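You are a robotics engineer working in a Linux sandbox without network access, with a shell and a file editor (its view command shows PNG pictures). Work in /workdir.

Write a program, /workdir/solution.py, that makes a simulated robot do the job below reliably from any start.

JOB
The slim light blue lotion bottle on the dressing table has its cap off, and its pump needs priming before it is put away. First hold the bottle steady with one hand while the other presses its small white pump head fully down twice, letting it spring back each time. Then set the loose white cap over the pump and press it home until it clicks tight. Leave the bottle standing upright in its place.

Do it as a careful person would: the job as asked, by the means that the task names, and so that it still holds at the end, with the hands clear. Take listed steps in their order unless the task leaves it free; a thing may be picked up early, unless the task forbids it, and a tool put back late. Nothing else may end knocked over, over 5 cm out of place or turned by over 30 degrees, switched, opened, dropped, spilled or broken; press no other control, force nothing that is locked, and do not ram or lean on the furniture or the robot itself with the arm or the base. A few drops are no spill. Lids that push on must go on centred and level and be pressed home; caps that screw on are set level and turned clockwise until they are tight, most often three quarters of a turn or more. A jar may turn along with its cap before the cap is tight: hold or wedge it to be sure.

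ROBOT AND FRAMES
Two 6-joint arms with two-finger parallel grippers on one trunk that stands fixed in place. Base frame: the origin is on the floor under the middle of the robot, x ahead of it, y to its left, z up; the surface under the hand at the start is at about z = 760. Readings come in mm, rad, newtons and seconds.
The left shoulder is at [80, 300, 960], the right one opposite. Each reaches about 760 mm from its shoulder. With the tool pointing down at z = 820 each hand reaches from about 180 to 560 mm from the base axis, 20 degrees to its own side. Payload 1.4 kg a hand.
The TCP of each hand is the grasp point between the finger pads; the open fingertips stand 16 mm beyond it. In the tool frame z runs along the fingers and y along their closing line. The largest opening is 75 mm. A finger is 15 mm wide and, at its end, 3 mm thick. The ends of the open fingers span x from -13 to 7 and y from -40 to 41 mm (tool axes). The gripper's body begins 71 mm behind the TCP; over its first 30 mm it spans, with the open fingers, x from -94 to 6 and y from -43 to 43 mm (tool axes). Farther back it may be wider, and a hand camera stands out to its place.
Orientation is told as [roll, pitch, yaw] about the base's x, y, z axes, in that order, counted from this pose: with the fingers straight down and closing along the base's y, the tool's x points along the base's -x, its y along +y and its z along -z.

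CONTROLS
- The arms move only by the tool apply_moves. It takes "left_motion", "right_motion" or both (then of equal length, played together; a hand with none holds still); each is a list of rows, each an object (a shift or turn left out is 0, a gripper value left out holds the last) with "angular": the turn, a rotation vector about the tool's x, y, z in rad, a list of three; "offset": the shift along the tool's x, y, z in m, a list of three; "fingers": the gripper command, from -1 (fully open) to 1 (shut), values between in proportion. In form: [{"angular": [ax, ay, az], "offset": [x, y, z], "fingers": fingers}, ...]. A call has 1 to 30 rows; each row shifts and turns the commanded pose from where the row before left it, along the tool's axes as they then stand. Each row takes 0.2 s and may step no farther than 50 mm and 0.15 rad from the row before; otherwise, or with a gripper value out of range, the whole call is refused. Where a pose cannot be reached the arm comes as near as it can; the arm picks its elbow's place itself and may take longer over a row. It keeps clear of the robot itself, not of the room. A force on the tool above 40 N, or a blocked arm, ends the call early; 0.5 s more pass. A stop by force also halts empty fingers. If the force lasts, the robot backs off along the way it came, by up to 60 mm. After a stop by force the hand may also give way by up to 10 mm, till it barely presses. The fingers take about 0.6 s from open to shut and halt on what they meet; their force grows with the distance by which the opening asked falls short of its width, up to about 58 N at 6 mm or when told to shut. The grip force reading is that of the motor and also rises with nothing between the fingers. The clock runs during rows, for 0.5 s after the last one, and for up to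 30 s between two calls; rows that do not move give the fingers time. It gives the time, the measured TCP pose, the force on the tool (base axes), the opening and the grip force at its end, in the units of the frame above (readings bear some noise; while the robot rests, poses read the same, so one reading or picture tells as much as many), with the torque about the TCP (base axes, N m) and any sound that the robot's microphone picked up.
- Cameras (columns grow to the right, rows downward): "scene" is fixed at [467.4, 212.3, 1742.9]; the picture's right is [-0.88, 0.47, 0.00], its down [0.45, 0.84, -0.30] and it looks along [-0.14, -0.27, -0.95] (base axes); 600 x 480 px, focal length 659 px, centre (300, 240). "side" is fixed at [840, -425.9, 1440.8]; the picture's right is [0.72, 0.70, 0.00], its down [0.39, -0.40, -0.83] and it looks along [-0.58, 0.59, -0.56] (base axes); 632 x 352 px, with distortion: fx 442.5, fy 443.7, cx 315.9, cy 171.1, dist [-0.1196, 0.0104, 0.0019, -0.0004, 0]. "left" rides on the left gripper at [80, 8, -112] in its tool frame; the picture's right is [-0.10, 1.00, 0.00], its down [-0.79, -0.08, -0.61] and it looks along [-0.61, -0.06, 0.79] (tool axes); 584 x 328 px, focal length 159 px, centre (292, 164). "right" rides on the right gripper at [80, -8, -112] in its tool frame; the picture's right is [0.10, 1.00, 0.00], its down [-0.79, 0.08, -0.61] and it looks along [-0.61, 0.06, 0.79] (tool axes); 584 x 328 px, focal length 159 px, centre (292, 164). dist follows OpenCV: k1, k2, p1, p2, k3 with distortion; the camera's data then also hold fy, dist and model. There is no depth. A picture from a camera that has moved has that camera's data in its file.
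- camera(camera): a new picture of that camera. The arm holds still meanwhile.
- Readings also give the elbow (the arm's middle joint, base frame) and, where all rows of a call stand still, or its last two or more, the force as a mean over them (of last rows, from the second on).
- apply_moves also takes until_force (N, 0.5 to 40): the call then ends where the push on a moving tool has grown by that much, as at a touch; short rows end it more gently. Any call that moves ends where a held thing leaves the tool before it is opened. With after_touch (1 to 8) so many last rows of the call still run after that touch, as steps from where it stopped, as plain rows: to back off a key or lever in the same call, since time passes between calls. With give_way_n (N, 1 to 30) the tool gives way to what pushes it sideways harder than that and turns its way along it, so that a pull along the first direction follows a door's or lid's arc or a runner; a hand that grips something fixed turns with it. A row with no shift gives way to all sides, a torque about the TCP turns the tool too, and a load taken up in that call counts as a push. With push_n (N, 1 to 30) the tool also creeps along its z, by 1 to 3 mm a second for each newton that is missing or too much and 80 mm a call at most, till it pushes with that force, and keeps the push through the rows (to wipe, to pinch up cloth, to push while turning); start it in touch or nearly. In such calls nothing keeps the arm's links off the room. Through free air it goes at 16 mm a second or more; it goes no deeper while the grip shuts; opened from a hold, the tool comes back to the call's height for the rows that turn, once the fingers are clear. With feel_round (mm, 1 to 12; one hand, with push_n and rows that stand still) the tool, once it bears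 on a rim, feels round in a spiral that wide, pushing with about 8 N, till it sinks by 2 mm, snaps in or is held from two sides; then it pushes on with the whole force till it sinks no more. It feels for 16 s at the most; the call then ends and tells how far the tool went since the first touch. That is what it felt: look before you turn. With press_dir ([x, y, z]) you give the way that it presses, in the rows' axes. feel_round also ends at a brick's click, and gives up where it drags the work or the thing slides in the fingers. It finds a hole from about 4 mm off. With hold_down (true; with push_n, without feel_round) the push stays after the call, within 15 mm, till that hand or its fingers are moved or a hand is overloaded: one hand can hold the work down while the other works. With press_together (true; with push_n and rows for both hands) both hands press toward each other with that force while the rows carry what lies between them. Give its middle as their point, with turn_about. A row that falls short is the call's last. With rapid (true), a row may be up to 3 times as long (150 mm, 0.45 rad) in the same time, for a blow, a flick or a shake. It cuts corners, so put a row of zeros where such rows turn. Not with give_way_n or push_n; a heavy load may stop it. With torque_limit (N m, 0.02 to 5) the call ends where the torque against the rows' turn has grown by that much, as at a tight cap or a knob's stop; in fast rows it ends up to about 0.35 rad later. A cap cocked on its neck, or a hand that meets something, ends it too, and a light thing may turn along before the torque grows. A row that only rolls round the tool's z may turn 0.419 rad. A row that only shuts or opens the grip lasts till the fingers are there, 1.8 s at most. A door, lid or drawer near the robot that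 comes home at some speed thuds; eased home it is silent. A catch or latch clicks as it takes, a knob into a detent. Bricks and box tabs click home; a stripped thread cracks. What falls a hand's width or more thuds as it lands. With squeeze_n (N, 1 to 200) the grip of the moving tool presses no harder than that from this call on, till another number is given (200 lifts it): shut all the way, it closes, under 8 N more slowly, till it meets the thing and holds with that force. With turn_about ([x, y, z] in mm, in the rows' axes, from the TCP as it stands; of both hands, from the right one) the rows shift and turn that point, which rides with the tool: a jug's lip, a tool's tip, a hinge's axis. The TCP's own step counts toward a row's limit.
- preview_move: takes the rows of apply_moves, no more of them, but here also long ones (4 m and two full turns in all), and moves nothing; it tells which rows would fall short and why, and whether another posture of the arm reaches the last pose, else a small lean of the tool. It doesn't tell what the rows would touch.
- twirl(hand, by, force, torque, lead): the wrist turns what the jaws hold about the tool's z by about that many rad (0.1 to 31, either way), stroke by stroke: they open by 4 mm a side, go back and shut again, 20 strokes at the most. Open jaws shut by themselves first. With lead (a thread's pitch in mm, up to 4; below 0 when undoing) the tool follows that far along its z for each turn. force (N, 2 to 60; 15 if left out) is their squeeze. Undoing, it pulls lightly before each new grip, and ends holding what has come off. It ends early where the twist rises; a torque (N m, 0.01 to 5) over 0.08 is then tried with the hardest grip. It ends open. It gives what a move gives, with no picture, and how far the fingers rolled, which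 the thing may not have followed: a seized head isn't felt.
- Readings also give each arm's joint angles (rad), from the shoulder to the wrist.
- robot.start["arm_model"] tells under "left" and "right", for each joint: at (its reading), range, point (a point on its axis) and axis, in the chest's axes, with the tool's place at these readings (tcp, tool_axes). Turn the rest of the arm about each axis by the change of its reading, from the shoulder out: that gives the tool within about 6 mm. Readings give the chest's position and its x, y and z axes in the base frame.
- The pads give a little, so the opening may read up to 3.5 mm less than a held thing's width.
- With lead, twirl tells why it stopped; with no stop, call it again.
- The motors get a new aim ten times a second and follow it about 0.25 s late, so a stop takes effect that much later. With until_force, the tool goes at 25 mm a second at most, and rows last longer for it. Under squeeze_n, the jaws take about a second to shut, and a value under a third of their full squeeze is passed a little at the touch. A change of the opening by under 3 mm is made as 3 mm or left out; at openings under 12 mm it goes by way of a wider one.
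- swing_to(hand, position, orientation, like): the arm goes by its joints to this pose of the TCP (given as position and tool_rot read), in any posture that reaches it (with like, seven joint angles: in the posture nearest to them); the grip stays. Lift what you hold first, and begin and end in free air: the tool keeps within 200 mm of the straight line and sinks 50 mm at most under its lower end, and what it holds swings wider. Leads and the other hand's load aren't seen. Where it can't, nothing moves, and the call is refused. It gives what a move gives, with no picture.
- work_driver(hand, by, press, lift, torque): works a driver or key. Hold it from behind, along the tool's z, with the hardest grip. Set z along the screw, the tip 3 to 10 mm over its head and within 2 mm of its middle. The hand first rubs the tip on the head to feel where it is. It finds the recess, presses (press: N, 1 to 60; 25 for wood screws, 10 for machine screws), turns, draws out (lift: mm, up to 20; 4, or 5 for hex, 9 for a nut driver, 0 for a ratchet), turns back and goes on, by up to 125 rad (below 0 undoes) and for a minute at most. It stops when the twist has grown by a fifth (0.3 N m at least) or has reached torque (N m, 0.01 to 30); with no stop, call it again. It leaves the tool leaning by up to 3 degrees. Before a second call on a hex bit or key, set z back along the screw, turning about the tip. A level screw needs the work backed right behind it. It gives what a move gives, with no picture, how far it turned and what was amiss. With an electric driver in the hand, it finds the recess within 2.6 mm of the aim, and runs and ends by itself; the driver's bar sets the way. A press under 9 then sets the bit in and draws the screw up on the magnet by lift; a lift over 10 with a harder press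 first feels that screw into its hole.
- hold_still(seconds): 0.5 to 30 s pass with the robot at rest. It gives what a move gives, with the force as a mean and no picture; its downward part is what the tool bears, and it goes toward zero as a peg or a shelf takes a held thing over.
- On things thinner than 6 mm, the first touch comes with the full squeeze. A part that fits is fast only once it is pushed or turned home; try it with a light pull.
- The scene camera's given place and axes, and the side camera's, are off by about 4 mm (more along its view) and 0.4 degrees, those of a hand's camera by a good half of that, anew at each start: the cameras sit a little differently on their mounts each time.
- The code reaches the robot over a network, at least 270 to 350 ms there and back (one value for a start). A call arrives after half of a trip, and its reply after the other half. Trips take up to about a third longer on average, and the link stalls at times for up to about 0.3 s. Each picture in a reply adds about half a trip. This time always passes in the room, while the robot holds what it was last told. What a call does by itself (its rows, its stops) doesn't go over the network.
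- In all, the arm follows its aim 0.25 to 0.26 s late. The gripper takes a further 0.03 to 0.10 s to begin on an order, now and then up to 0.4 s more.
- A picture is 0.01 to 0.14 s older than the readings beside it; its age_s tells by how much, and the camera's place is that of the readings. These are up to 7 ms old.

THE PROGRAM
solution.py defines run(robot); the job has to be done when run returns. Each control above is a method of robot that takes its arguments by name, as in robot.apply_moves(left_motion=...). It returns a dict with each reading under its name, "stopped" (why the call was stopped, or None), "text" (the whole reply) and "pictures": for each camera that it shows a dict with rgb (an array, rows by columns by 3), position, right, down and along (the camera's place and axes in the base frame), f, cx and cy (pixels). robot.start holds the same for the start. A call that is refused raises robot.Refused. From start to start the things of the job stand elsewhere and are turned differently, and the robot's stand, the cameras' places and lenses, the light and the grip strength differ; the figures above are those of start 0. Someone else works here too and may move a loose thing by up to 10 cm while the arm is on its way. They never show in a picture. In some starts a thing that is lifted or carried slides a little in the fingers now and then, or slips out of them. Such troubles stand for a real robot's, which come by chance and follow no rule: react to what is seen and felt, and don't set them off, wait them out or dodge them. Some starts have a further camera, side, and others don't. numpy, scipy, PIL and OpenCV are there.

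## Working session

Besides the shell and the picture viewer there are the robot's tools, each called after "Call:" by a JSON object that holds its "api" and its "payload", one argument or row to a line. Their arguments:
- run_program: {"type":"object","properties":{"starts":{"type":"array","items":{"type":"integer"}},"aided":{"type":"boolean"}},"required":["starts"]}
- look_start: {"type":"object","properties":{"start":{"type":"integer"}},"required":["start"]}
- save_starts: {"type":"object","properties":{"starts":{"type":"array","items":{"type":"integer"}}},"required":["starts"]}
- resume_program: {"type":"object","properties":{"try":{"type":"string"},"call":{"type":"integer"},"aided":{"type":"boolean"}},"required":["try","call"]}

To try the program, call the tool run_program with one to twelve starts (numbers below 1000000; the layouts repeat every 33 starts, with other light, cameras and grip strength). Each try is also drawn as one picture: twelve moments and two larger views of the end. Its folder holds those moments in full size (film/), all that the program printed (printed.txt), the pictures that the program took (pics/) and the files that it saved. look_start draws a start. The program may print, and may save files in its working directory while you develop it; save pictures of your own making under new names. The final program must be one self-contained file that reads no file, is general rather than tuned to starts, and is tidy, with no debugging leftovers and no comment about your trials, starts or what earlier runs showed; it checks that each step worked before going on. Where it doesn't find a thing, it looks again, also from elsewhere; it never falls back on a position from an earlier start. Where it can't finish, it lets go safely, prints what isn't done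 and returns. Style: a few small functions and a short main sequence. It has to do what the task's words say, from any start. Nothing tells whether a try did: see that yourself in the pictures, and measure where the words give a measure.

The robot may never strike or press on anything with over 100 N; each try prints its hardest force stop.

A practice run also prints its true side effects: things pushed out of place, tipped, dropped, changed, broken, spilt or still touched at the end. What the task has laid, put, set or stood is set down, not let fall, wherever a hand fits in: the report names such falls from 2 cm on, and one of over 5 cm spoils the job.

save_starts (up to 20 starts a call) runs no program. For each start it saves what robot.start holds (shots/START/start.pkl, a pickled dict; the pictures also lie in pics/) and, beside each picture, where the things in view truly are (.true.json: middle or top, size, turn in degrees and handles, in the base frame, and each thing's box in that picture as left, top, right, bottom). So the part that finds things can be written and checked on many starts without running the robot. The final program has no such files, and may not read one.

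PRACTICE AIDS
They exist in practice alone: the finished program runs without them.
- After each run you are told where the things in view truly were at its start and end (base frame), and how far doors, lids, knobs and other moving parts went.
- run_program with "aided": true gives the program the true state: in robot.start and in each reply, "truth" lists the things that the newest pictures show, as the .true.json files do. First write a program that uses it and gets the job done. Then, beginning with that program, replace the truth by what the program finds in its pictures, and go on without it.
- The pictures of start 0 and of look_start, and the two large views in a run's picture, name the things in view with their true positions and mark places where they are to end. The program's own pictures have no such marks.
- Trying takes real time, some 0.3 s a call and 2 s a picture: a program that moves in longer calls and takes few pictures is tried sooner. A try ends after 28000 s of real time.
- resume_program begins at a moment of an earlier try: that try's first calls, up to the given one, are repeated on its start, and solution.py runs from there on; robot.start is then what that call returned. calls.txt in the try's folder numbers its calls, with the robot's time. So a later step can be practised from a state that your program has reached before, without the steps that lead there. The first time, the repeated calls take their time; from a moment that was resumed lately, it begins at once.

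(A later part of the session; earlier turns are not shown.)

Call:
{"api": "run_program", "payload": {
  "starts": [122,101,103,105,110,113,115,118],
  "aided": true
}}

```text
start 122: the program ran to its end; ended at 322 s after 205 calls; force stops 0; side effects: none; picture: runs/025_start122/film.png
truly, at the start (base frame, mm): face lotion bottle middle [363.0, 76.0, 818.0], turned -92.0 degrees; face lotion bottle pump middle [363.0, 76.0, 886.0], slid to -0.0 (shut 0.0, open 4.0); face lotion bottle cap middle [440.0, 100.0, 775.0], turned -90.0 degrees; expired clay mask jar lid middle [640.0, 240.0, 798.0], turned -90.0 degrees; expired clay mask jar middle [640.0, 240.0, 781.0], turned -90.0 degrees; honey cream jar lid middle [625.0, 415.0, 797.0], turned -75.0 degrees; aloe cream jar lid middle [660.0, 330.0, 803.0], turned -15.0 degrees; honey cream jar middle [625.0, 415.0, 780.0], turned -75.0 degrees; aloe cream jar middle [660.0, 330.0, 782.0], turned -15.0 degrees; lip balm stick cap middle [640.0, 160.0, 816.0], turned -90.0 degrees; lip balm stick middle [640.0, 160.0, 792.0], turned -90.0 degrees; shea butter jar lid middle [678.0, 389.0, 795.0], turned -16.0 degrees; shea butter jar middle [678.0, 389.0, 779.0], turned -16.0 degrees; give-away box middle [700.0, -270.0, 805.0], turned -92.0 degrees; enzyme mask jar lid middle [702.0, 294.0, 783.0], turned 5.0 degrees; enzyme mask jar middle [702.0, 294.0, 773.0], turned 5.0 degrees
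truly, at the end (base frame, mm): face lotion bottle middle [352.0, 83.0, 818.0], turned -92.0 degrees; face lotion bottle pump middle [352.0, 83.0, 886.0], slid to -0.0 (shut 0.0, open 4.0); face lotion bottle cap middle [352.0, 83.0, 882.0], turned -61.0 degrees; honey cream jar lid middle [625.0, 415.0, 797.0], turned -75.0 degrees; honey cream jar middle [625.0, 415.0, 780.0], turned -75.0 degrees; aloe cream jar lid middle [660.0, 330.0, 803.0], turned -15.0 degrees; expired clay mask jar lid middle [640.0, 240.0, 798.0], turned -90.0 degrees; aloe cream jar middle [660.0, 330.0, 782.0], turned -15.0 degrees; expired clay mask jar middle [640.0, 240.0, 781.0], turned -90.0 degrees; shea butter jar lid middle [678.0, 389.0, 795.0], turned -16.0 degrees; sleep cream jar lid middle [660.0, 495.0, 797.0], turned -132.0 degrees; shea butter jar middle [678.0, 389.0, 779.0], turned -16.0 degrees; lip balm stick cap middle [640.0, 160.0, 816.0], turned -90.0 degrees; sleep cream jar middle [660.0, 495.0, 781.0], turned -132.0 degrees; lip balm stick middle [640.0, 160.0, 792.0], turned -90.0 degrees; enzyme mask jar lid middle [702.0, 294.0, 783.0], turned 5.0 degrees
truly, parts that move: face lotion bottle pump slides from 0 (shut) to 4 (open) mm: -0 at the start, -0 to 4 on the way, -0 at the end
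Trouble: the bottle is not where it was

start 101: the program ran to its end; ended at 258 s after 153 calls; force stops 0; side effects: none; picture: runs/025_start101/film.png
truly, at the start (base frame, mm): face lotion bottle middle [369.0, -144.0, 818.0], turned 135.0 degrees; face lotion bottle pump middle [369.0, -144.0, 886.0], slid to -0.0 (shut 0.0, open 4.0); honey cream jar lid middle [625.0, 365.0, 797.0], turned -75.0 degrees; honey cream jar middle [625.0, 365.0, 780.0], turned -75.0 degrees; face lotion bottle cap middle [440.0, 50.0, 775.0], turned -90.0 degrees; aloe cream jar lid middle [660.0, 280.0, 803.0], turned -15.0 degrees; expired clay mask jar lid middle [640.0, 190.0, 798.0], turned -90.0 degrees; aloe cream jar middle [660.0, 280.0, 782.0], turned -15.0 degrees; expired clay mask jar middle [640.0, 190.0, 781.0], turned -90.0 degrees; shea butter jar lid middle [678.0, 339.0, 795.0], turned -16.0 degrees; shea butter jar middle [678.0, 339.0, 779.0], turned -16.0 degrees; sleep cream jar lid middle [660.0, 445.0, 797.0], turned -132.0 degrees; lip balm stick cap middle [640.0, 110.0, 816.0], turned -90.0 degrees; give-away box middle [700.0, -320.0, 805.0], turned -92.0 degrees; lip balm stick middle [640.0, 110.0, 792.0], turned -90.0 degrees; enzyme mask jar lid middle [702.0, 244.0, 783.0], turned 5.0 degrees
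truly, at the end (base frame, mm): face lotion bottle middle [386.0, -133.0, 818.0], turned 136.0 degrees; face lotion bottle pump middle [386.0, -133.0, 886.0], slid to -0.0 (shut 0.0, open 4.0); face lotion bottle cap middle [386.0, -133.0, 882.0], turned -97.0 degrees; honey cream jar lid middle [625.0, 365.0, 797.0], turned -75.0 degrees; honey cream jar middle [625.0, 365.0, 780.0], turned -75.0 degrees; aloe cream jar lid middle [660.0, 280.0, 803.0], turned -15.0 degrees; sleep cream jar lid middle [660.0, 445.0, 797.0], turned -132.0 degrees; shea butter jar lid middle [678.0, 339.0, 795.0], turned -16.0 degrees; aloe cream jar middle [660.0, 280.0, 782.0], turned -15.0 degrees; expired clay mask jar lid middle [640.0, 190.0, 798.0], turned -90.0 degrees; day cream jar lid middle [635.0, 525.0, 798.0], turned -40.0 degrees; sleep cream jar middle [660.0, 445.0, 781.0], turned -132.0 degrees; shea butter jar middle [678.0, 339.0, 779.0], turned -16.0 degrees; expired clay mask jar middle [640.0, 190.0, 781.0], turned -90.0 degrees; day cream jar middle [635.0, 525.0, 781.0], turned -40.0 degrees; give-away box middle [700.0, -320.0, 805.0], turned -92.0 degrees
truly, parts that move: face lotion bottle pump slides from 0 (shut) to 4 (open) mm: -0 at the start, -0 to 4 on the way, -0 at the end

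start 103: the program ran to its end; ended at 244 s after 146 calls; force stops 0; side effects: none; picture: runs/025_start103/film.png
truly, at the start (base frame, mm): face lotion bottle middle [526.0, -175.0, 818.0], turned 15.0 degrees; face lotion bottle pump middle [526.0, -175.0, 886.0], slid to -0.0 (shut 0.0, open 4.0); face lotion bottle cap middle [540.0, 50.0, 775.0], turned -90.0 degrees; honey cream jar lid middle [725.0, 365.0, 797.0], turned -75.0 degrees; honey cream jar middle [725.0, 365.0, 780.0], turned -75.0 degrees; expired clay mask jar lid middle [740.0, 190.0, 798.0], turned -90.0 degrees; aloe cream jar lid middle [760.0, 280.0, 803.0], turned -15.0 degrees; expired clay mask jar middle [740.0, 190.0, 781.0], turned -90.0 degrees; aloe cream jar middle [760.0, 280.0, 782.0], turned -15.0 degrees; shea butter jar lid middle [778.0, 339.0, 795.0], turned -16.0 degrees; retinol cream jar lid middle [457.0, 679.0, 794.0], turned 0.0 degrees; shea butter jar middle [778.0, 339.0, 779.0], turned -16.0 degrees; lip balm stick cap middle [740.0, 110.0, 816.0], turned -90.0 degrees; sleep cream jar lid middle [760.0, 445.0, 797.0], turned -132.0 degrees; lip balm stick middle [740.0, 110.0, 792.0], turned -90.0 degrees; slotted basket middle [365.0, 686.0, 755.0], turned -90.0 degrees
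truly, at the end (base frame, mm): face lotion bottle middle [519.0, -181.0, 818.0], turned 12.0 degrees; face lotion bottle pump middle [519.0, -181.0, 886.0], slid to -0.0 (shut 0.0, open 4.0); face lotion bottle cap middle [519.0, -181.0, 882.0], turned -121.0 degrees; honey cream jar lid middle [725.0, 365.0, 797.0], turned -75.0 degrees; honey cream jar middle [725.0, 365.0, 780.0], turned -75.0 degrees; rose lotion bottle cap middle [369.0, 746.0, 807.0], turned -90.0 degrees; aloe cream jar lid middle [760.0, 280.0, 803.0], turned -15.0 degrees; renewing serum bottle dropper middle [422.0, 748.0, 786.0], turned -90.0 degrees; sleep cream jar lid middle [760.0, 445.0, 797.0], turned -132.0 degrees; expired clay mask jar lid middle [740.0, 190.0, 798.0], turned -90.0 degrees; day cream jar lid middle [735.0, 525.0, 798.0], turned -40.0 degrees; aloe cream jar middle [760.0, 280.0, 782.0], turned -15.0 degrees; essence bottle cap middle [465.0, 751.0, 809.0], turned -90.0 degrees; expired clay mask jar middle [740.0, 190.0, 781.0], turned -90.0 degrees; day cream jar middle [735.0, 525.0, 781.0], turned -40.0 degrees
truly, parts that move: face lotion bottle pump slides from 0 (shut) to 4 (open) mm: -0 at the start, -0 to 4 on the way, -0 at the end
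Trouble: the right hand cannot reach its place

start 105: the program ran to its end; ended at 306 s after 190 calls; force stops 0; side effects: none; picture: runs/025_start105/film.png
truly, at the start (base frame, mm): face lotion bottle middle [564.0, 73.0, 818.0], turned -6.0 degrees; face lotion bottle pump middle [564.0, 73.0, 886.0], slid to -0.0 (shut 0.0, open 4.0); face lotion bottle cap middle [490.0, 100.0, 775.0], turned -90.0 degrees; expired clay mask jar lid middle [690.0, 240.0, 798.0], turned -90.0 degrees; honey cream jar lid middle [675.0, 415.0, 797.0], turned -75.0 degrees; expired clay mask jar middle [690.0, 240.0, 781.0], turned -90.0 degrees; honey cream jar middle [675.0, 415.0, 780.0], turned -75.0 degrees; aloe cream jar lid middle [710.0, 330.0, 803.0], turned -15.0 degrees; aloe cream jar middle [710.0, 330.0, 782.0], turned -15.0 degrees; lip balm stick cap middle [690.0, 160.0, 816.0], turned -90.0 degrees; lip balm stick middle [690.0, 160.0, 792.0], turned -90.0 degrees; shea butter jar lid middle [728.0, 389.0, 795.0], turned -16.0 degrees; shea butter jar middle [728.0, 389.0, 779.0], turned -16.0 degrees; give-away box middle [750.0, -270.0, 805.0], turned -92.0 degrees; enzyme mask jar lid middle [752.0, 294.0, 783.0], turned 5.0 degrees; enzyme mask jar middle [752.0, 294.0, 773.0], turned 5.0 degrees
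truly, at the end (base frame, mm): face lotion bottle middle [576.0, 66.0, 818.0], turned -6.0 degrees; face lotion bottle pump middle [576.0, 66.0, 886.0], slid to -0.0 (shut 0.0, open 4.0); face lotion bottle cap middle [576.0, 66.0, 882.0], turned -84.0 degrees; honey cream jar lid middle [675.0, 415.0, 797.0], turned -75.0 degrees; honey cream jar middle [675.0, 415.0, 780.0], turned -75.0 degrees; expired clay mask jar lid middle [690.0, 240.0, 798.0], turned -90.0 degrees; aloe cream jar lid middle [710.0, 330.0, 803.0], turned -15.0 degrees; expired clay mask jar middle [690.0, 240.0, 781.0], turned -90.0 degrees; aloe cream jar middle [710.0, 330.0, 782.0], turned -15.0 degrees; lip balm stick cap middle [690.0, 160.0, 816.0], turned -90.0 degrees; shea butter jar lid middle [728.0, 389.0, 795.0], turned -16.0 degrees; shea butter jar middle [728.0, 389.0, 779.0], turned -16.0 degrees; sleep cream jar lid middle [710.0, 495.0, 797.0], turned -132.0 degrees; lip balm stick middle [690.0, 160.0, 792.0], turned -90.0 degrees; sleep cream jar middle [710.0, 495.0, 781.0], turned -132.0 degrees; day cream jar lid middle [685.0, 575.0, 798.0], turned -40.0 degrees
truly, parts that move: face lotion bottle pump slides from 0 (shut) to 4 (open) mm: -0 at the start, -0 to 4 on the way, -0 at the end

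start 110: the program ran to its end; ended at 231 s after 138 calls; force stops 0; side effects: none; picture: runs/025_start110/film.png
truly, at the start (base frame, mm): face lotion bottle middle [563.0, -151.0, 818.0], turned 78.0 degrees; face lotion bottle pump middle [563.0, -151.0, 886.0], slid to -0.0 (shut 0.0, open 4.0); face lotion bottle cap middle [540.0, 50.0, 775.0], turned -90.0 degrees; honey cream jar lid middle [725.0, 365.0, 797.0], turned -75.0 degrees; honey cream jar middle [725.0, 365.0, 780.0], turned -75.0 degrees; expired clay mask jar lid middle [740.0, 190.0, 798.0], turned -90.0 degrees; aloe cream jar lid middle [760.0, 280.0, 803.0], turned -15.0 degrees; expired clay mask jar middle [740.0, 190.0, 781.0], turned -90.0 degrees; aloe cream jar middle [760.0, 280.0, 782.0], turned -15.0 degrees; shea butter jar lid middle [778.0, 339.0, 795.0], turned -16.0 degrees; retinol cream jar lid middle [457.0, 679.0, 794.0], turned 0.0 degrees; shea butter jar middle [778.0, 339.0, 779.0], turned -16.0 degrees; lip balm stick cap middle [740.0, 110.0, 816.0], turned -90.0 degrees; sleep cream jar lid middle [760.0, 445.0, 797.0], turned -132.0 degrees; lip balm stick middle [740.0, 110.0, 792.0], turned -90.0 degrees; sleep cream jar middle [760.0, 445.0, 781.0], turned -132.0 degrees
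truly, at the end (base frame, mm): face lotion bottle middle [570.0, -152.0, 818.0], turned 77.0 degrees; face lotion bottle pump middle [570.0, -152.0, 886.0], slid to -0.0 (shut 0.0, open 4.0); face lotion bottle cap middle [570.0, -152.0, 882.0], turned -110.0 degrees; honey cream jar lid middle [725.0, 365.0, 797.0], turned -75.0 degrees; honey cream jar middle [725.0, 365.0, 780.0], turned -75.0 degrees; aloe cream jar lid middle [760.0, 280.0, 803.0], turned -15.0 degrees; renewing serum bottle dropper middle [422.0, 748.0, 786.0], turned -90.0 degrees; sleep cream jar lid middle [760.0, 445.0, 797.0], turned -132.0 degrees; expired clay mask jar lid middle [740.0, 190.0, 798.0], turned -90.0 degrees; day cream jar lid middle [735.0, 525.0, 798.0], turned -40.0 degrees; aloe cream jar middle [760.0, 280.0, 782.0], turned -15.0 degrees; essence bottle cap middle [465.0, 751.0, 809.0], turned -90.0 degrees; shea butter jar lid middle [778.0, 339.0, 795.0], turned -16.0 degrees; sleep cream jar middle [760.0, 445.0, 781.0], turned -132.0 degrees; expired clay mask jar middle [740.0, 190.0, 781.0], turned -90.0 degrees; day cream jar middle [735.0, 525.0, 781.0], turned -40.0 degrees
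truly, parts that move: face lotion bottle pump slides from 0 (shut) to 4 (open) mm: -0 at the start, -0 to 4 on the way, -0 at the end

start 113: the program ran to its end; ended at 428 s after 279 calls; force stops 0; side effects: pile face lotion/cap is still touched; picture: runs/025_start113/film.png
truly, at the start (base frame, mm): face lotion bottle middle [524.0, -16.0, 818.0], turned -58.0 degrees; face lotion bottle pump middle [524.0, -16.0, 886.0], slid to -0.0 (shut 0.0, open 4.0); face lotion bottle cap middle [540.0, 50.0, 775.0], turned -90.0 degrees; honey cream jar lid middle [725.0, 365.0, 797.0], turned -75.0 degrees; honey cream jar middle [725.0, 365.0, 780.0], turned -75.0 degrees; expired clay mask jar lid middle [740.0, 190.0, 798.0], turned -90.0 degrees; aloe cream jar lid middle [760.0, 280.0, 803.0], turned -15.0 degrees; expired clay mask jar middle [740.0, 190.0, 781.0], turned -90.0 degrees; aloe cream jar middle [760.0, 280.0, 782.0], turned -15.0 degrees; shea butter jar lid middle [778.0, 339.0, 795.0], turned -16.0 degrees; retinol cream jar lid middle [457.0, 679.0, 794.0], turned 0.0 degrees; shea butter jar middle [778.0, 339.0, 779.0], turned -16.0 degrees; lip balm stick cap middle [740.0, 110.0, 816.0], turned -90.0 degrees; sleep cream jar lid middle [760.0, 445.0, 797.0], turned -132.0 degrees; sleep cream jar middle [760.0, 445.0, 781.0], turned -132.0 degrees; lip balm stick middle [740.0, 110.0, 792.0], turned -90.0 degrees
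truly, at the end (base frame, mm): face lotion bottle middle [518.0, -31.0, 818.0], turned -58.0 degrees; face lotion bottle pump middle [518.0, -31.0, 886.0], slid to -0.0 (shut 0.0, open 4.0); face lotion bottle cap middle [371.0, 346.0, 954.0], turned -24.0 degrees; retinol cream jar lid middle [457.0, 679.0, 794.0], turned 0.0 degrees; honey cream jar lid middle [725.0, 365.0, 797.0], turned -75.0 degrees; honey cream jar middle [725.0, 365.0, 780.0], turned -75.0 degrees; slotted basket middle [365.0, 686.0, 755.0], turned -90.0 degrees; aloe cream jar lid middle [760.0, 280.0, 803.0], turned -15.0 degrees; rose lotion bottle cap middle [369.0, 746.0, 807.0], turned -90.0 degrees; renewing serum bottle dropper middle [422.0, 748.0, 786.0], turned -90.0 degrees; expired clay mask jar lid middle [740.0, 190.0, 798.0], turned -90.0 degrees; sleep cream jar lid middle [760.0, 445.0, 797.0], turned -132.0 degrees; aloe cream jar middle [760.0, 280.0, 782.0], turned -15.0 degrees; day cream jar lid middle [735.0, 525.0, 798.0], turned -40.0 degrees; shea butter jar lid middle [778.0, 339.0, 795.0], turned -16.0 degrees; expired clay mask jar middle [740.0, 190.0, 781.0], turned -90.0 degrees
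truly, parts that move: face lotion bottle pump slides from 0 (shut) to 4 (open) mm: -0 at the start, -0 to 4 on the way, -0 at the end
Trouble: the cap does not go over the collar
Trouble: the cap does not go over the collar
Trouble: there is no way to reach the pump
Trouble: there is no way to reach the pump
Trouble: there is no way to reach the pump
Trouble: there is no way to reach the pump
Trouble: there is no way to reach the pump
Trouble: there is no way to reach the pump

start 115: the program ran to its end; ended at 836 s after 575 calls; force stops 0; side effects: pile face lotion was pushed out of place; pile face lotion/cap is still touched; picture: runs/025_start115/film.png
truly, at the start (base frame, mm): face lotion bottle middle [546.0, 88.0, 818.0], turned -160.0 degrees; face lotion bottle pump middle [546.0, 88.0, 886.0], slid to -0.0 (shut 0.0, open 4.0); face lotion bottle cap middle [490.0, 100.0, 775.0], turned -90.0 degrees; expired clay mask jar lid middle [690.0, 240.0, 798.0], turned -90.0 degrees; honey cream jar lid middle [675.0, 415.0, 797.0], turned -75.0 degrees; expired clay mask jar middle [690.0, 240.0, 781.0], turned -90.0 degrees; honey cream jar middle [675.0, 415.0, 780.0], turned -75.0 degrees; aloe cream jar lid middle [710.0, 330.0, 803.0], turned -15.0 degrees; aloe cream jar middle [710.0, 330.0, 782.0], turned -15.0 degrees; lip balm stick cap middle [690.0, 160.0, 816.0], turned -90.0 degrees; lip balm stick middle [690.0, 160.0, 792.0], turned -90.0 degrees; shea butter jar lid middle [728.0, 389.0, 795.0], turned -16.0 degrees; shea butter jar middle [728.0, 389.0, 779.0], turned -16.0 degrees; enzyme mask jar lid middle [752.0, 294.0, 783.0], turned 5.0 degrees; give-away box middle [750.0, -270.0, 805.0], turned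 -92.0 degrees; lip balm stick cap middle [710.0, 110.0, 816.0], turned -70.0 degrees
truly, at the end (base frame, mm): face lotion bottle middle [579.0, 134.0, 818.0], turned -164.0 degrees; face lotion bottle pump middle [579.0, 134.0, 886.0], slid to -0.0 (shut 0.0, open 4.0); face lotion bottle cap middle [572.0, 131.0, 911.0], turned -57.0 degrees; lip balm stick cap middle [690.0, 160.0, 816.0], turned -90.0 degrees; lip balm stick cap middle [710.0, 110.0, 816.0], turned -70.0 degrees; lip balm stick middle [690.0, 160.0, 792.0], turned -90.0 degrees; lip balm stick middle [710.0, 110.0, 792.0], turned -70.0 degrees; expired clay mask jar lid middle [690.0, 240.0, 798.0], turned -90.0 degrees; expired clay mask jar middle [690.0, 240.0, 781.0], turned -90.0 degrees; cooling gel jar lid middle [767.0, 107.0, 798.0], turned -22.0 degrees; lip salve pot lid middle [755.0, 180.0, 777.0], turned -60.0 degrees; cooling gel jar middle [767.0, 107.0, 780.0], turned -22.0 degrees; lip salve pot middle [755.0, 180.0, 769.0], turned -60.0 degrees; travel bottle cap middle [820.0, 120.0, 835.0], turned -90.0 degrees; square bin middle [740.0, -30.0, 787.0], turned -87.0 degrees; aloe cream jar lid middle [710.0, 330.0, 803.0], turned -15.0 degrees
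truly, parts that move: face lotion bottle pump slides from 0 (shut) to 4 (open) mm: -0 at the start, -0 to 4 on the way, -0 at the end
Trouble: the pump head did not go down
Trouble: the fingertip does not settle over the bottle
Trouble: the cap does not go over the collar
Trouble: the cap does not go over the collar
Trouble: the cap does not go over the collar
Trouble: the bottle is not where it was
Trouble: the bottle is not where it was
Trouble: the cap does not go over the collar

start 118: the program ran to its end; ended at 674 s after 397 calls; force stops 0; side effects: none; picture: runs/025_start118/film.png
truly, at the start (base frame, mm): face lotion bottle middle [564.0, 46.0, 818.0], turned -69.0 degrees; face lotion bottle pump middle [564.0, 46.0, 886.0], slid to -0.0 (shut 0.0, open 4.0); face lotion bottle cap middle [490.0, 50.0, 775.0], turned -90.0 degrees; honey cream jar lid middle [675.0, 365.0, 797.0], turned -75.0 degrees; honey cream jar middle [675.0, 365.0, 780.0], turned -75.0 degrees; aloe cream jar lid middle [710.0, 280.0, 803.0], turned -15.0 degrees; expired clay mask jar lid middle [690.0, 190.0, 798.0], turned -90.0 degrees; expired clay mask jar middle [690.0, 190.0, 781.0], turned -90.0 degrees; aloe cream jar middle [710.0, 280.0, 782.0], turned -15.0 degrees; shea butter jar lid middle [728.0, 339.0, 795.0], turned -16.0 degrees; shea butter jar middle [728.0, 339.0, 779.0], turned -16.0 degrees; sleep cream jar lid middle [710.0, 445.0, 797.0], turned -132.0 degrees; lip balm stick cap middle [690.0, 110.0, 816.0], turned -90.0 degrees; sleep cream jar middle [710.0, 445.0, 781.0], turned -132.0 degrees; lip balm stick middle [690.0, 110.0, 792.0], turned -90.0 degrees; give-away box middle [750.0, -320.0, 805.0], turned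 -92.0 degrees
truly, at the end (base frame, mm): face lotion bottle middle [530.0, 66.0, 818.0], turned -68.0 degrees; face lotion bottle pump middle [530.0, 66.0, 886.0], slid to -0.0 (shut 0.0, open 4.0); face lotion bottle cap middle [530.0, 66.0, 882.0], turned -112.0 degrees; honey cream jar lid middle [675.0, 365.0, 797.0], turned -75.0 degrees; honey cream jar middle [675.0, 365.0, 780.0], turned -75.0 degrees; retinol cream jar lid middle [407.0, 679.0, 794.0], turned 0.0 degrees; aloe cream jar lid middle [710.0, 280.0, 803.0], turned -15.0 degrees; sleep cream jar lid middle [710.0, 445.0, 797.0], turned -132.0 degrees; expired clay mask jar lid middle [690.0, 190.0, 798.0], turned -90.0 degrees; aloe cream jar middle [710.0, 280.0, 782.0], turned -15.0 degrees; shea butter jar lid middle [728.0, 339.0, 795.0], turned -16.0 degrees; day cream jar lid middle [685.0, 525.0, 798.0], turned -40.0 degrees; sleep cream jar middle [710.0, 445.0, 781.0], turned -132.0 degrees; expired clay mask jar middle [690.0, 190.0, 781.0], turned -90.0 degrees; shea butter jar middle [728.0, 339.0, 779.0], turned -16.0 degrees; lip scrub jar lid middle [342.0, 697.0, 775.0], turned 111.0 degrees
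truly, parts that move: face lotion bottle pump slides from 0 (shut) to 4 (open) mm: -0 at the start, -0 to 4 on the way, -0 at the end
Trouble: the cap does not go over the collar
Trouble: the cap does not go over the collar
Trouble: the cap does not go over the collar
```

```bash
cd /workdir; python3 dev/sum.py 025
```

```text
025_start101 
  hold left [-75 45 26] aim3 13N/3.1 20N/4.0 29N/4.0 S128.75; 13N/2.9 19N/4.0 28N/4.0 MOVED[-5,-1,0] S128.25; 
  pick right [40 38] 69 
  cap [30. 35.9] MOVED[5,1,0] MOVED[8,4,0] al4 V [-5.9 0.7 116.3] T -28,-0,115.5 -> [-23.5 0.3 113.6] 7.5 T -25,-1,115.5 b 0.0,0.0; MOVED[7,4,0] al3 V [-1.5 0.2 116.1] T -9,-1,115.5 -> [0.3 0.3 108.1] 0.4 T -0,0,108.5 b -2.3,0.6; 
  hold left [-75 45 26] aim2 ['heard: snap'] 13N 
  END 2 True B [386, -133, 818] tilt 0 | P [386, -133, 886] now -0.0 | C [386, -133, 882] tilt 0
025_start103 
  hold left [-70 50 26] aim1 11N/2.9 20N/4.0 31N/4.0 S128.75; 11N/2.8 19N/4.0 30N/4.0 S128.75; 
  pick right [40 38] 124 !!the right hand cannot reach its place!! 
  cap [10. 37.5] al5 V [-5.7 1.8 116.7] T -9,1,115.5 -> [-1.9 -0.1 110.2] 1.1 T -2,-1,109.5 b 0.6,-0.1; 
  hold left [-70 50 26] MOVED[-6,-5,0] aim0 13N ['heard: snap'] 20N 
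  END 2 True B [519, -181, 818] tilt 0 | P [519, -181, 886] now -0.0 | C [519, -181, 882] tilt 0
025_start105 
  hold right [70 -50 32] aim3 11N/3.0 20N/4.0 28N/4.0 S128.5; 11N/2.5 22N/4.0 29N/4.0 S129.75; 
  pick left [-20 42] 30 
  cap [-20. 42.2] al4 V [-6.6 -0.3 116.2] T -14,-1,115.5 -> [2.3 -0.1 110.3] 3.0 T 0,0,111.5 b -1.8,-0.0; MOVED[6,0,0] MOVED[5,-5,0] al4 V [-6.5 -0.2 116.9] T -16,-0,116.5 -> [-6.4 0.3 114.] 3.4 T -11,0,115.5 b 0.0,0.0; al5 V [-4.5 -0.1 117.2] T -14,-1,117.5 -> [2.2 -0.4 109.8] 2.6 T -1,-0,111.5 b -0.5,-0.2; 
  hold right [65 -55 36] aim?6 aim10 aim4 aim4 aim1 13N ['heard: snap'] 22N 
  END 2 True B [576, 66, 818] tilt 0 | P [576, 66, 886] now -0.0 | C [576, 66, 882] tilt 0
025_start110 
  hold left [-65 55 26] aim1 13N/3.1 20N/4.0 30N/4.0 S128.75; 12N/2.8 21N/4.0 32N/4.0 S129.0; 
  pick right [40 38] 110 
  cap [20. 37.4] MOVED[5,-1,0] al3 V [-6.2 -0.9 116.4] T -13,-1,116.5 -> [1. 0.2 107.7] 0.3 T -0,0,108.5 b -1.8,0.0; 
  hold left [-60 60 30] aim2 ['heard: snap'] 10N 
  END 2 True B [570, -152, 818] tilt 0 | P [570, -152, 886] now -0.0 | C [570, -152, 882] tilt 0
025_start113 
  hold left [-65 55 26] aim1 13N/3.2 20N/4.0 31N/4.0 MOVED[-5,-4,0] S128.5; 12N/2.8 19N/4.0 29N/4.0 S128.5; 
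  pick left [-90 42] 28 
  cap [-40. 42.] al4 V [-4.9 -0.5 115.6] T -12,-1,114.5 -> [-4.7 0.3 117.] 7.2 T -3,0,115.5 b 0.1,0.8; MOVED[0,-5,1] al4 V [-1.1 -0.2 116.5] T -9,-1,116.5 -> [-2.8 0.3 116.] 6.8 T -1,0,113.5 b -0.4,0.4; MOVED[3,-6,-1] al13 V [-4. -0.6 116.5] T -12,-1,115.5 -> [-5.4 0.3 114.4] 3.1 T -9,0,116.5 b 0.0,0.0; !!the cap does not go over the collar!! 
  cap [-40. 33.1] al7 V [-5. -0.8 111.9] T -14,-1,116.5 -> [-3.4 0.3 121.] 9.7 T -5,-0,121.5 b 0.0,0.0; al12 V [2.6 -1.4 112.8] T -24,-1,118.5 -> [-17.3 1.6 127.2] 5.1 T -21,0,129.5 b 0.0,0.0; al6 V [-1. -0.2 116.7] T -19,-1,122.5 -> [-6.3 2.9 121.3] 7.4 T -9,3,122.5 b 0.0,0.0; !!the cap does not go over the collar!! !!there is no way to reach the pump!! !!there is no way to reach the pump!! !!there is no way to reach the pump!! !!there is no way to reach the pump!! !!there is no way to reach the pump!! !!there is no way to reach the pump!! 
  END 2 False B [518, -31, 818] tilt 0 | P [518, -31, 886] now -0.0 | C [371, 346, 954] tilt 25
025_start115 
  hold right [70 -50 26] aim4 aim1 11N/2.7 21N/4.0 30N/4.0 MOVED[-6,6,0] S129.25; 10N/2.5 20N/4.0 28N/4.0 S132.5; !!the pump head did not go down!! 
  hold right [65 -55 26] aim5 aim5 aim5 aim?4 aim7 !!the fingertip does not settle over the bottle!! 
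  hold left [-60 60 42] aim1 13N/3.0 20N/4.0 21N/4.0 S128.5; 
  pick right [0 50] 19 
  cap [40. 52.2] MOVED[4,5,0] al3 V [-5.4 0.3 115.7] T -9,-0,115.5 -> [21.5 -0.3 108.7] 4.9 T -1,1,108.5 b -1.2,0.3; MOVED[5,3,0] al9 V [-8.8 0.8 115.8] T -38,0,104.1 -> [-9.6 1.7 98.8] 10.4 T -36,3,98.5 b 0.0,0.0; al5 V [-6.1 -1.2 116.7] T -70,1,105.5 -> [6.3 4.2 99.8] 8.1 T -54,5,111.5 b 0.0,0.0; !!the cap does not go over the collar!! 
  cap [40. 58.9] al17 V [-10.5 0.6 114.] T -80,4,95.5 -> [-31.7 2.3 101.2] 9.8 T -67,5,106.5 b 0.0,0.0; al7 V [-5.1 -0.7 115.5] T -51,2,104.5 -> [-13.7 0.9 119.8] 11.9 T -40,2,102.5 b 0.0,0.0; !!the cap does not go over the collar!! 
  cap [40. 63.6] MOVED[1,5,0] MOVED[5,3,0] MOVED[6,5,0] al18 V [-11.7 1. 116.1] T -12,2,120.5 -> [5.2 0.7 120.1] 11.5 T 2,2,120.5 b 0.0,0.0; al11 V [-21.3 -0.6 110.5] T -20,1,116.5 -> [-1.1 -1.1 118.3] 10.4 T 1,-1,120.5 b 0.0,0.0; !!the cap does not go over the collar!! 
  cap [40. 72.3] !!the bottle is not where it was!! 
  cap [40. 72.3] !!the bottle is not where it was!! 
  cap [40. 72.3] MOVED[4,5,0] MOVED[7,5,0] al12 V [-14.8 0.8 111.9] T -29,2,115.5 -> [-10.7 -0.9 112.8] 5.0 T -12,1,112.5 b 0.0,0.0; MOVED[3,5,0] al5 V [-7.4 0.7 115.7] T -26,2,116.5 -> [-20.1 2.6 115.8] 9.1 T -12,2,118.5 b 0.0,0.0; MOVED[4,4,0] !!the cap does not go over the collar!! 
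  END 2 False B [579, 134, 818] tilt 0 | P [579, 134, 886] now -0.0 | C [572, 131, 911] tilt 58
025_start118 
  hold right [70 -50 32] aim3 aim1 11N/2.5 20N/4.0 30N/4.0 MOVED[-4,4,0] S128.75; 10N/2.3 22N/4.0 27N/4.0 S128.75; 
  pick left [-10 42] 26 
  cap [-30. 42.8] al6 V [-5. 0.5 115.7] T -12,0,115.5 -> [4.7 2.8 116.3] 9.8 T 4,3,116.5 b 0.0,0.0; MOVED[-7,3,0] al4 V [-7.6 0.3 116.8] T -14,1,116.5 -> [0.3 0.2 112.4] 4.2 T -0,1,113.5 b 0.0,0.0; MOVED[-5,4,0] al6 V [-8.3 0.8 116.] T -14,1,115.5 -> [2.7 -0.3 111.] 3.8 T -1,-0,112.5 b 0.0,0.0; MOVED[-5,3,0] al5 V [-11.8 0.8 116.1] T -17,1,115.5 -> [0.1 0.5 111.2] 3.0 T 0,0,111.5 b 0.0,0.0; !!the cap does not go over the collar!! 
  cap [-30. 46.4] MOVED[-5,3,0] al5 V [-5.1 -0.3 115.9] T -10,-0,115.5 -> [7.4 -0.4 115.3] 9.3 T 4,-1,116.5 b 0.0,0.0; al4 V [-7.8 -0.1 116.9] T -15,-0,116.5 -> [1.6 -0.1 114.4] 6.5 T -2,-0,115.5 b 0.0,0.0; al4 V [-9.8 0.5 116.9] T -17,1,116.5 -> [-1.6 -0.2 115.3] 6.4 T -3,-1,115.5 b 0.0,0.0; al5 V [-7.7 -0.5 115.7] T -17,0,115.5 -> [-7.5 -0.4 114.8] 3.7 T -10,-0,116.5 b 0.0,0.0; !!the cap does not go over the collar!! 
  cap [-30. 42.] al3 V [-4.4 -0.2 116.8] T -13,1,116.5 -> [-0. -0.5 114.9] 6.4 T -4,0,116.5 b 0.0,0.0; al4 V [-3.1 0.2 116.2] T -13,1,116.5 -> [2. -0.1 112.2] 4.7 T 0,0,113.5 b 0.0,0.0; MOVED[-5,5,0] al5 V [-7.7 -0.1 115.1] T -14,0,114.5 -> [-2.3 0.1 114.6] 5.6 T -5,-1,115.5 b 0.0,0.0; MOVED[7,-3,0] al4 V [-5.8 0.6 116.7] T -12,0,116.5 -> [1. -0.2 114.5] 6.5 T -1,0,115.5 b 0.0,0.0; !!the cap does not go over the collar!! 
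  cap [-30. 42.9] MOVED[-6,6,0] al3 V [-5.7 -0.6 115.5] T -15,-0,115.5 -> [2.1 -0.2 110.] 2.7 T 0,0,111.5 b 0.0,0.0; 
  hold left [-55 65 42] aim2 12N ['heard: snap'] 21N MOVED[-5,-6,0] 
  END 2 True B [530, 66, 818] tilt 0 | P [530, 66, 886] now -0.0 | C [530, 66, 882] tilt 0
025_start122 
  hold right [65 -55 26] aim1 14N/3.5 20N/4.0 31N/4.0 S128.5; 14N/3.4 20N/4.0 29N/4.0 MOVED[-5,4,0] S128.5; 
  pick left [-70 38] 20 
  cap [-40. 39.] MOVED[4,-3,1] al4 V [-6.1 0.7 116.6] T -11,-0,115.5 -> [2.5 0.2 115.4] 7.8 T -3,-1,111.1 b 7.0,0.6; MOVED[-8,6,-1] al5 V [-6.8 0.3 115.8] T -14,-2,115.5 -> [-0.8 0.2 109.7] 1.2 T 0,-0,108.5 b 0.8,-0.1; 
  hold right [70 -50 26] aim6 aim4 aim4 aim6 !!the bottle is not where it was!! 
  hold left [-60 60 26] aim2 ['heard: snap'] 13N 
  END 2 True B [352, 83, 818] tilt 0 | P [352, 83, 886] now -0.0 | C [352, 83, 882] tilt 0
```

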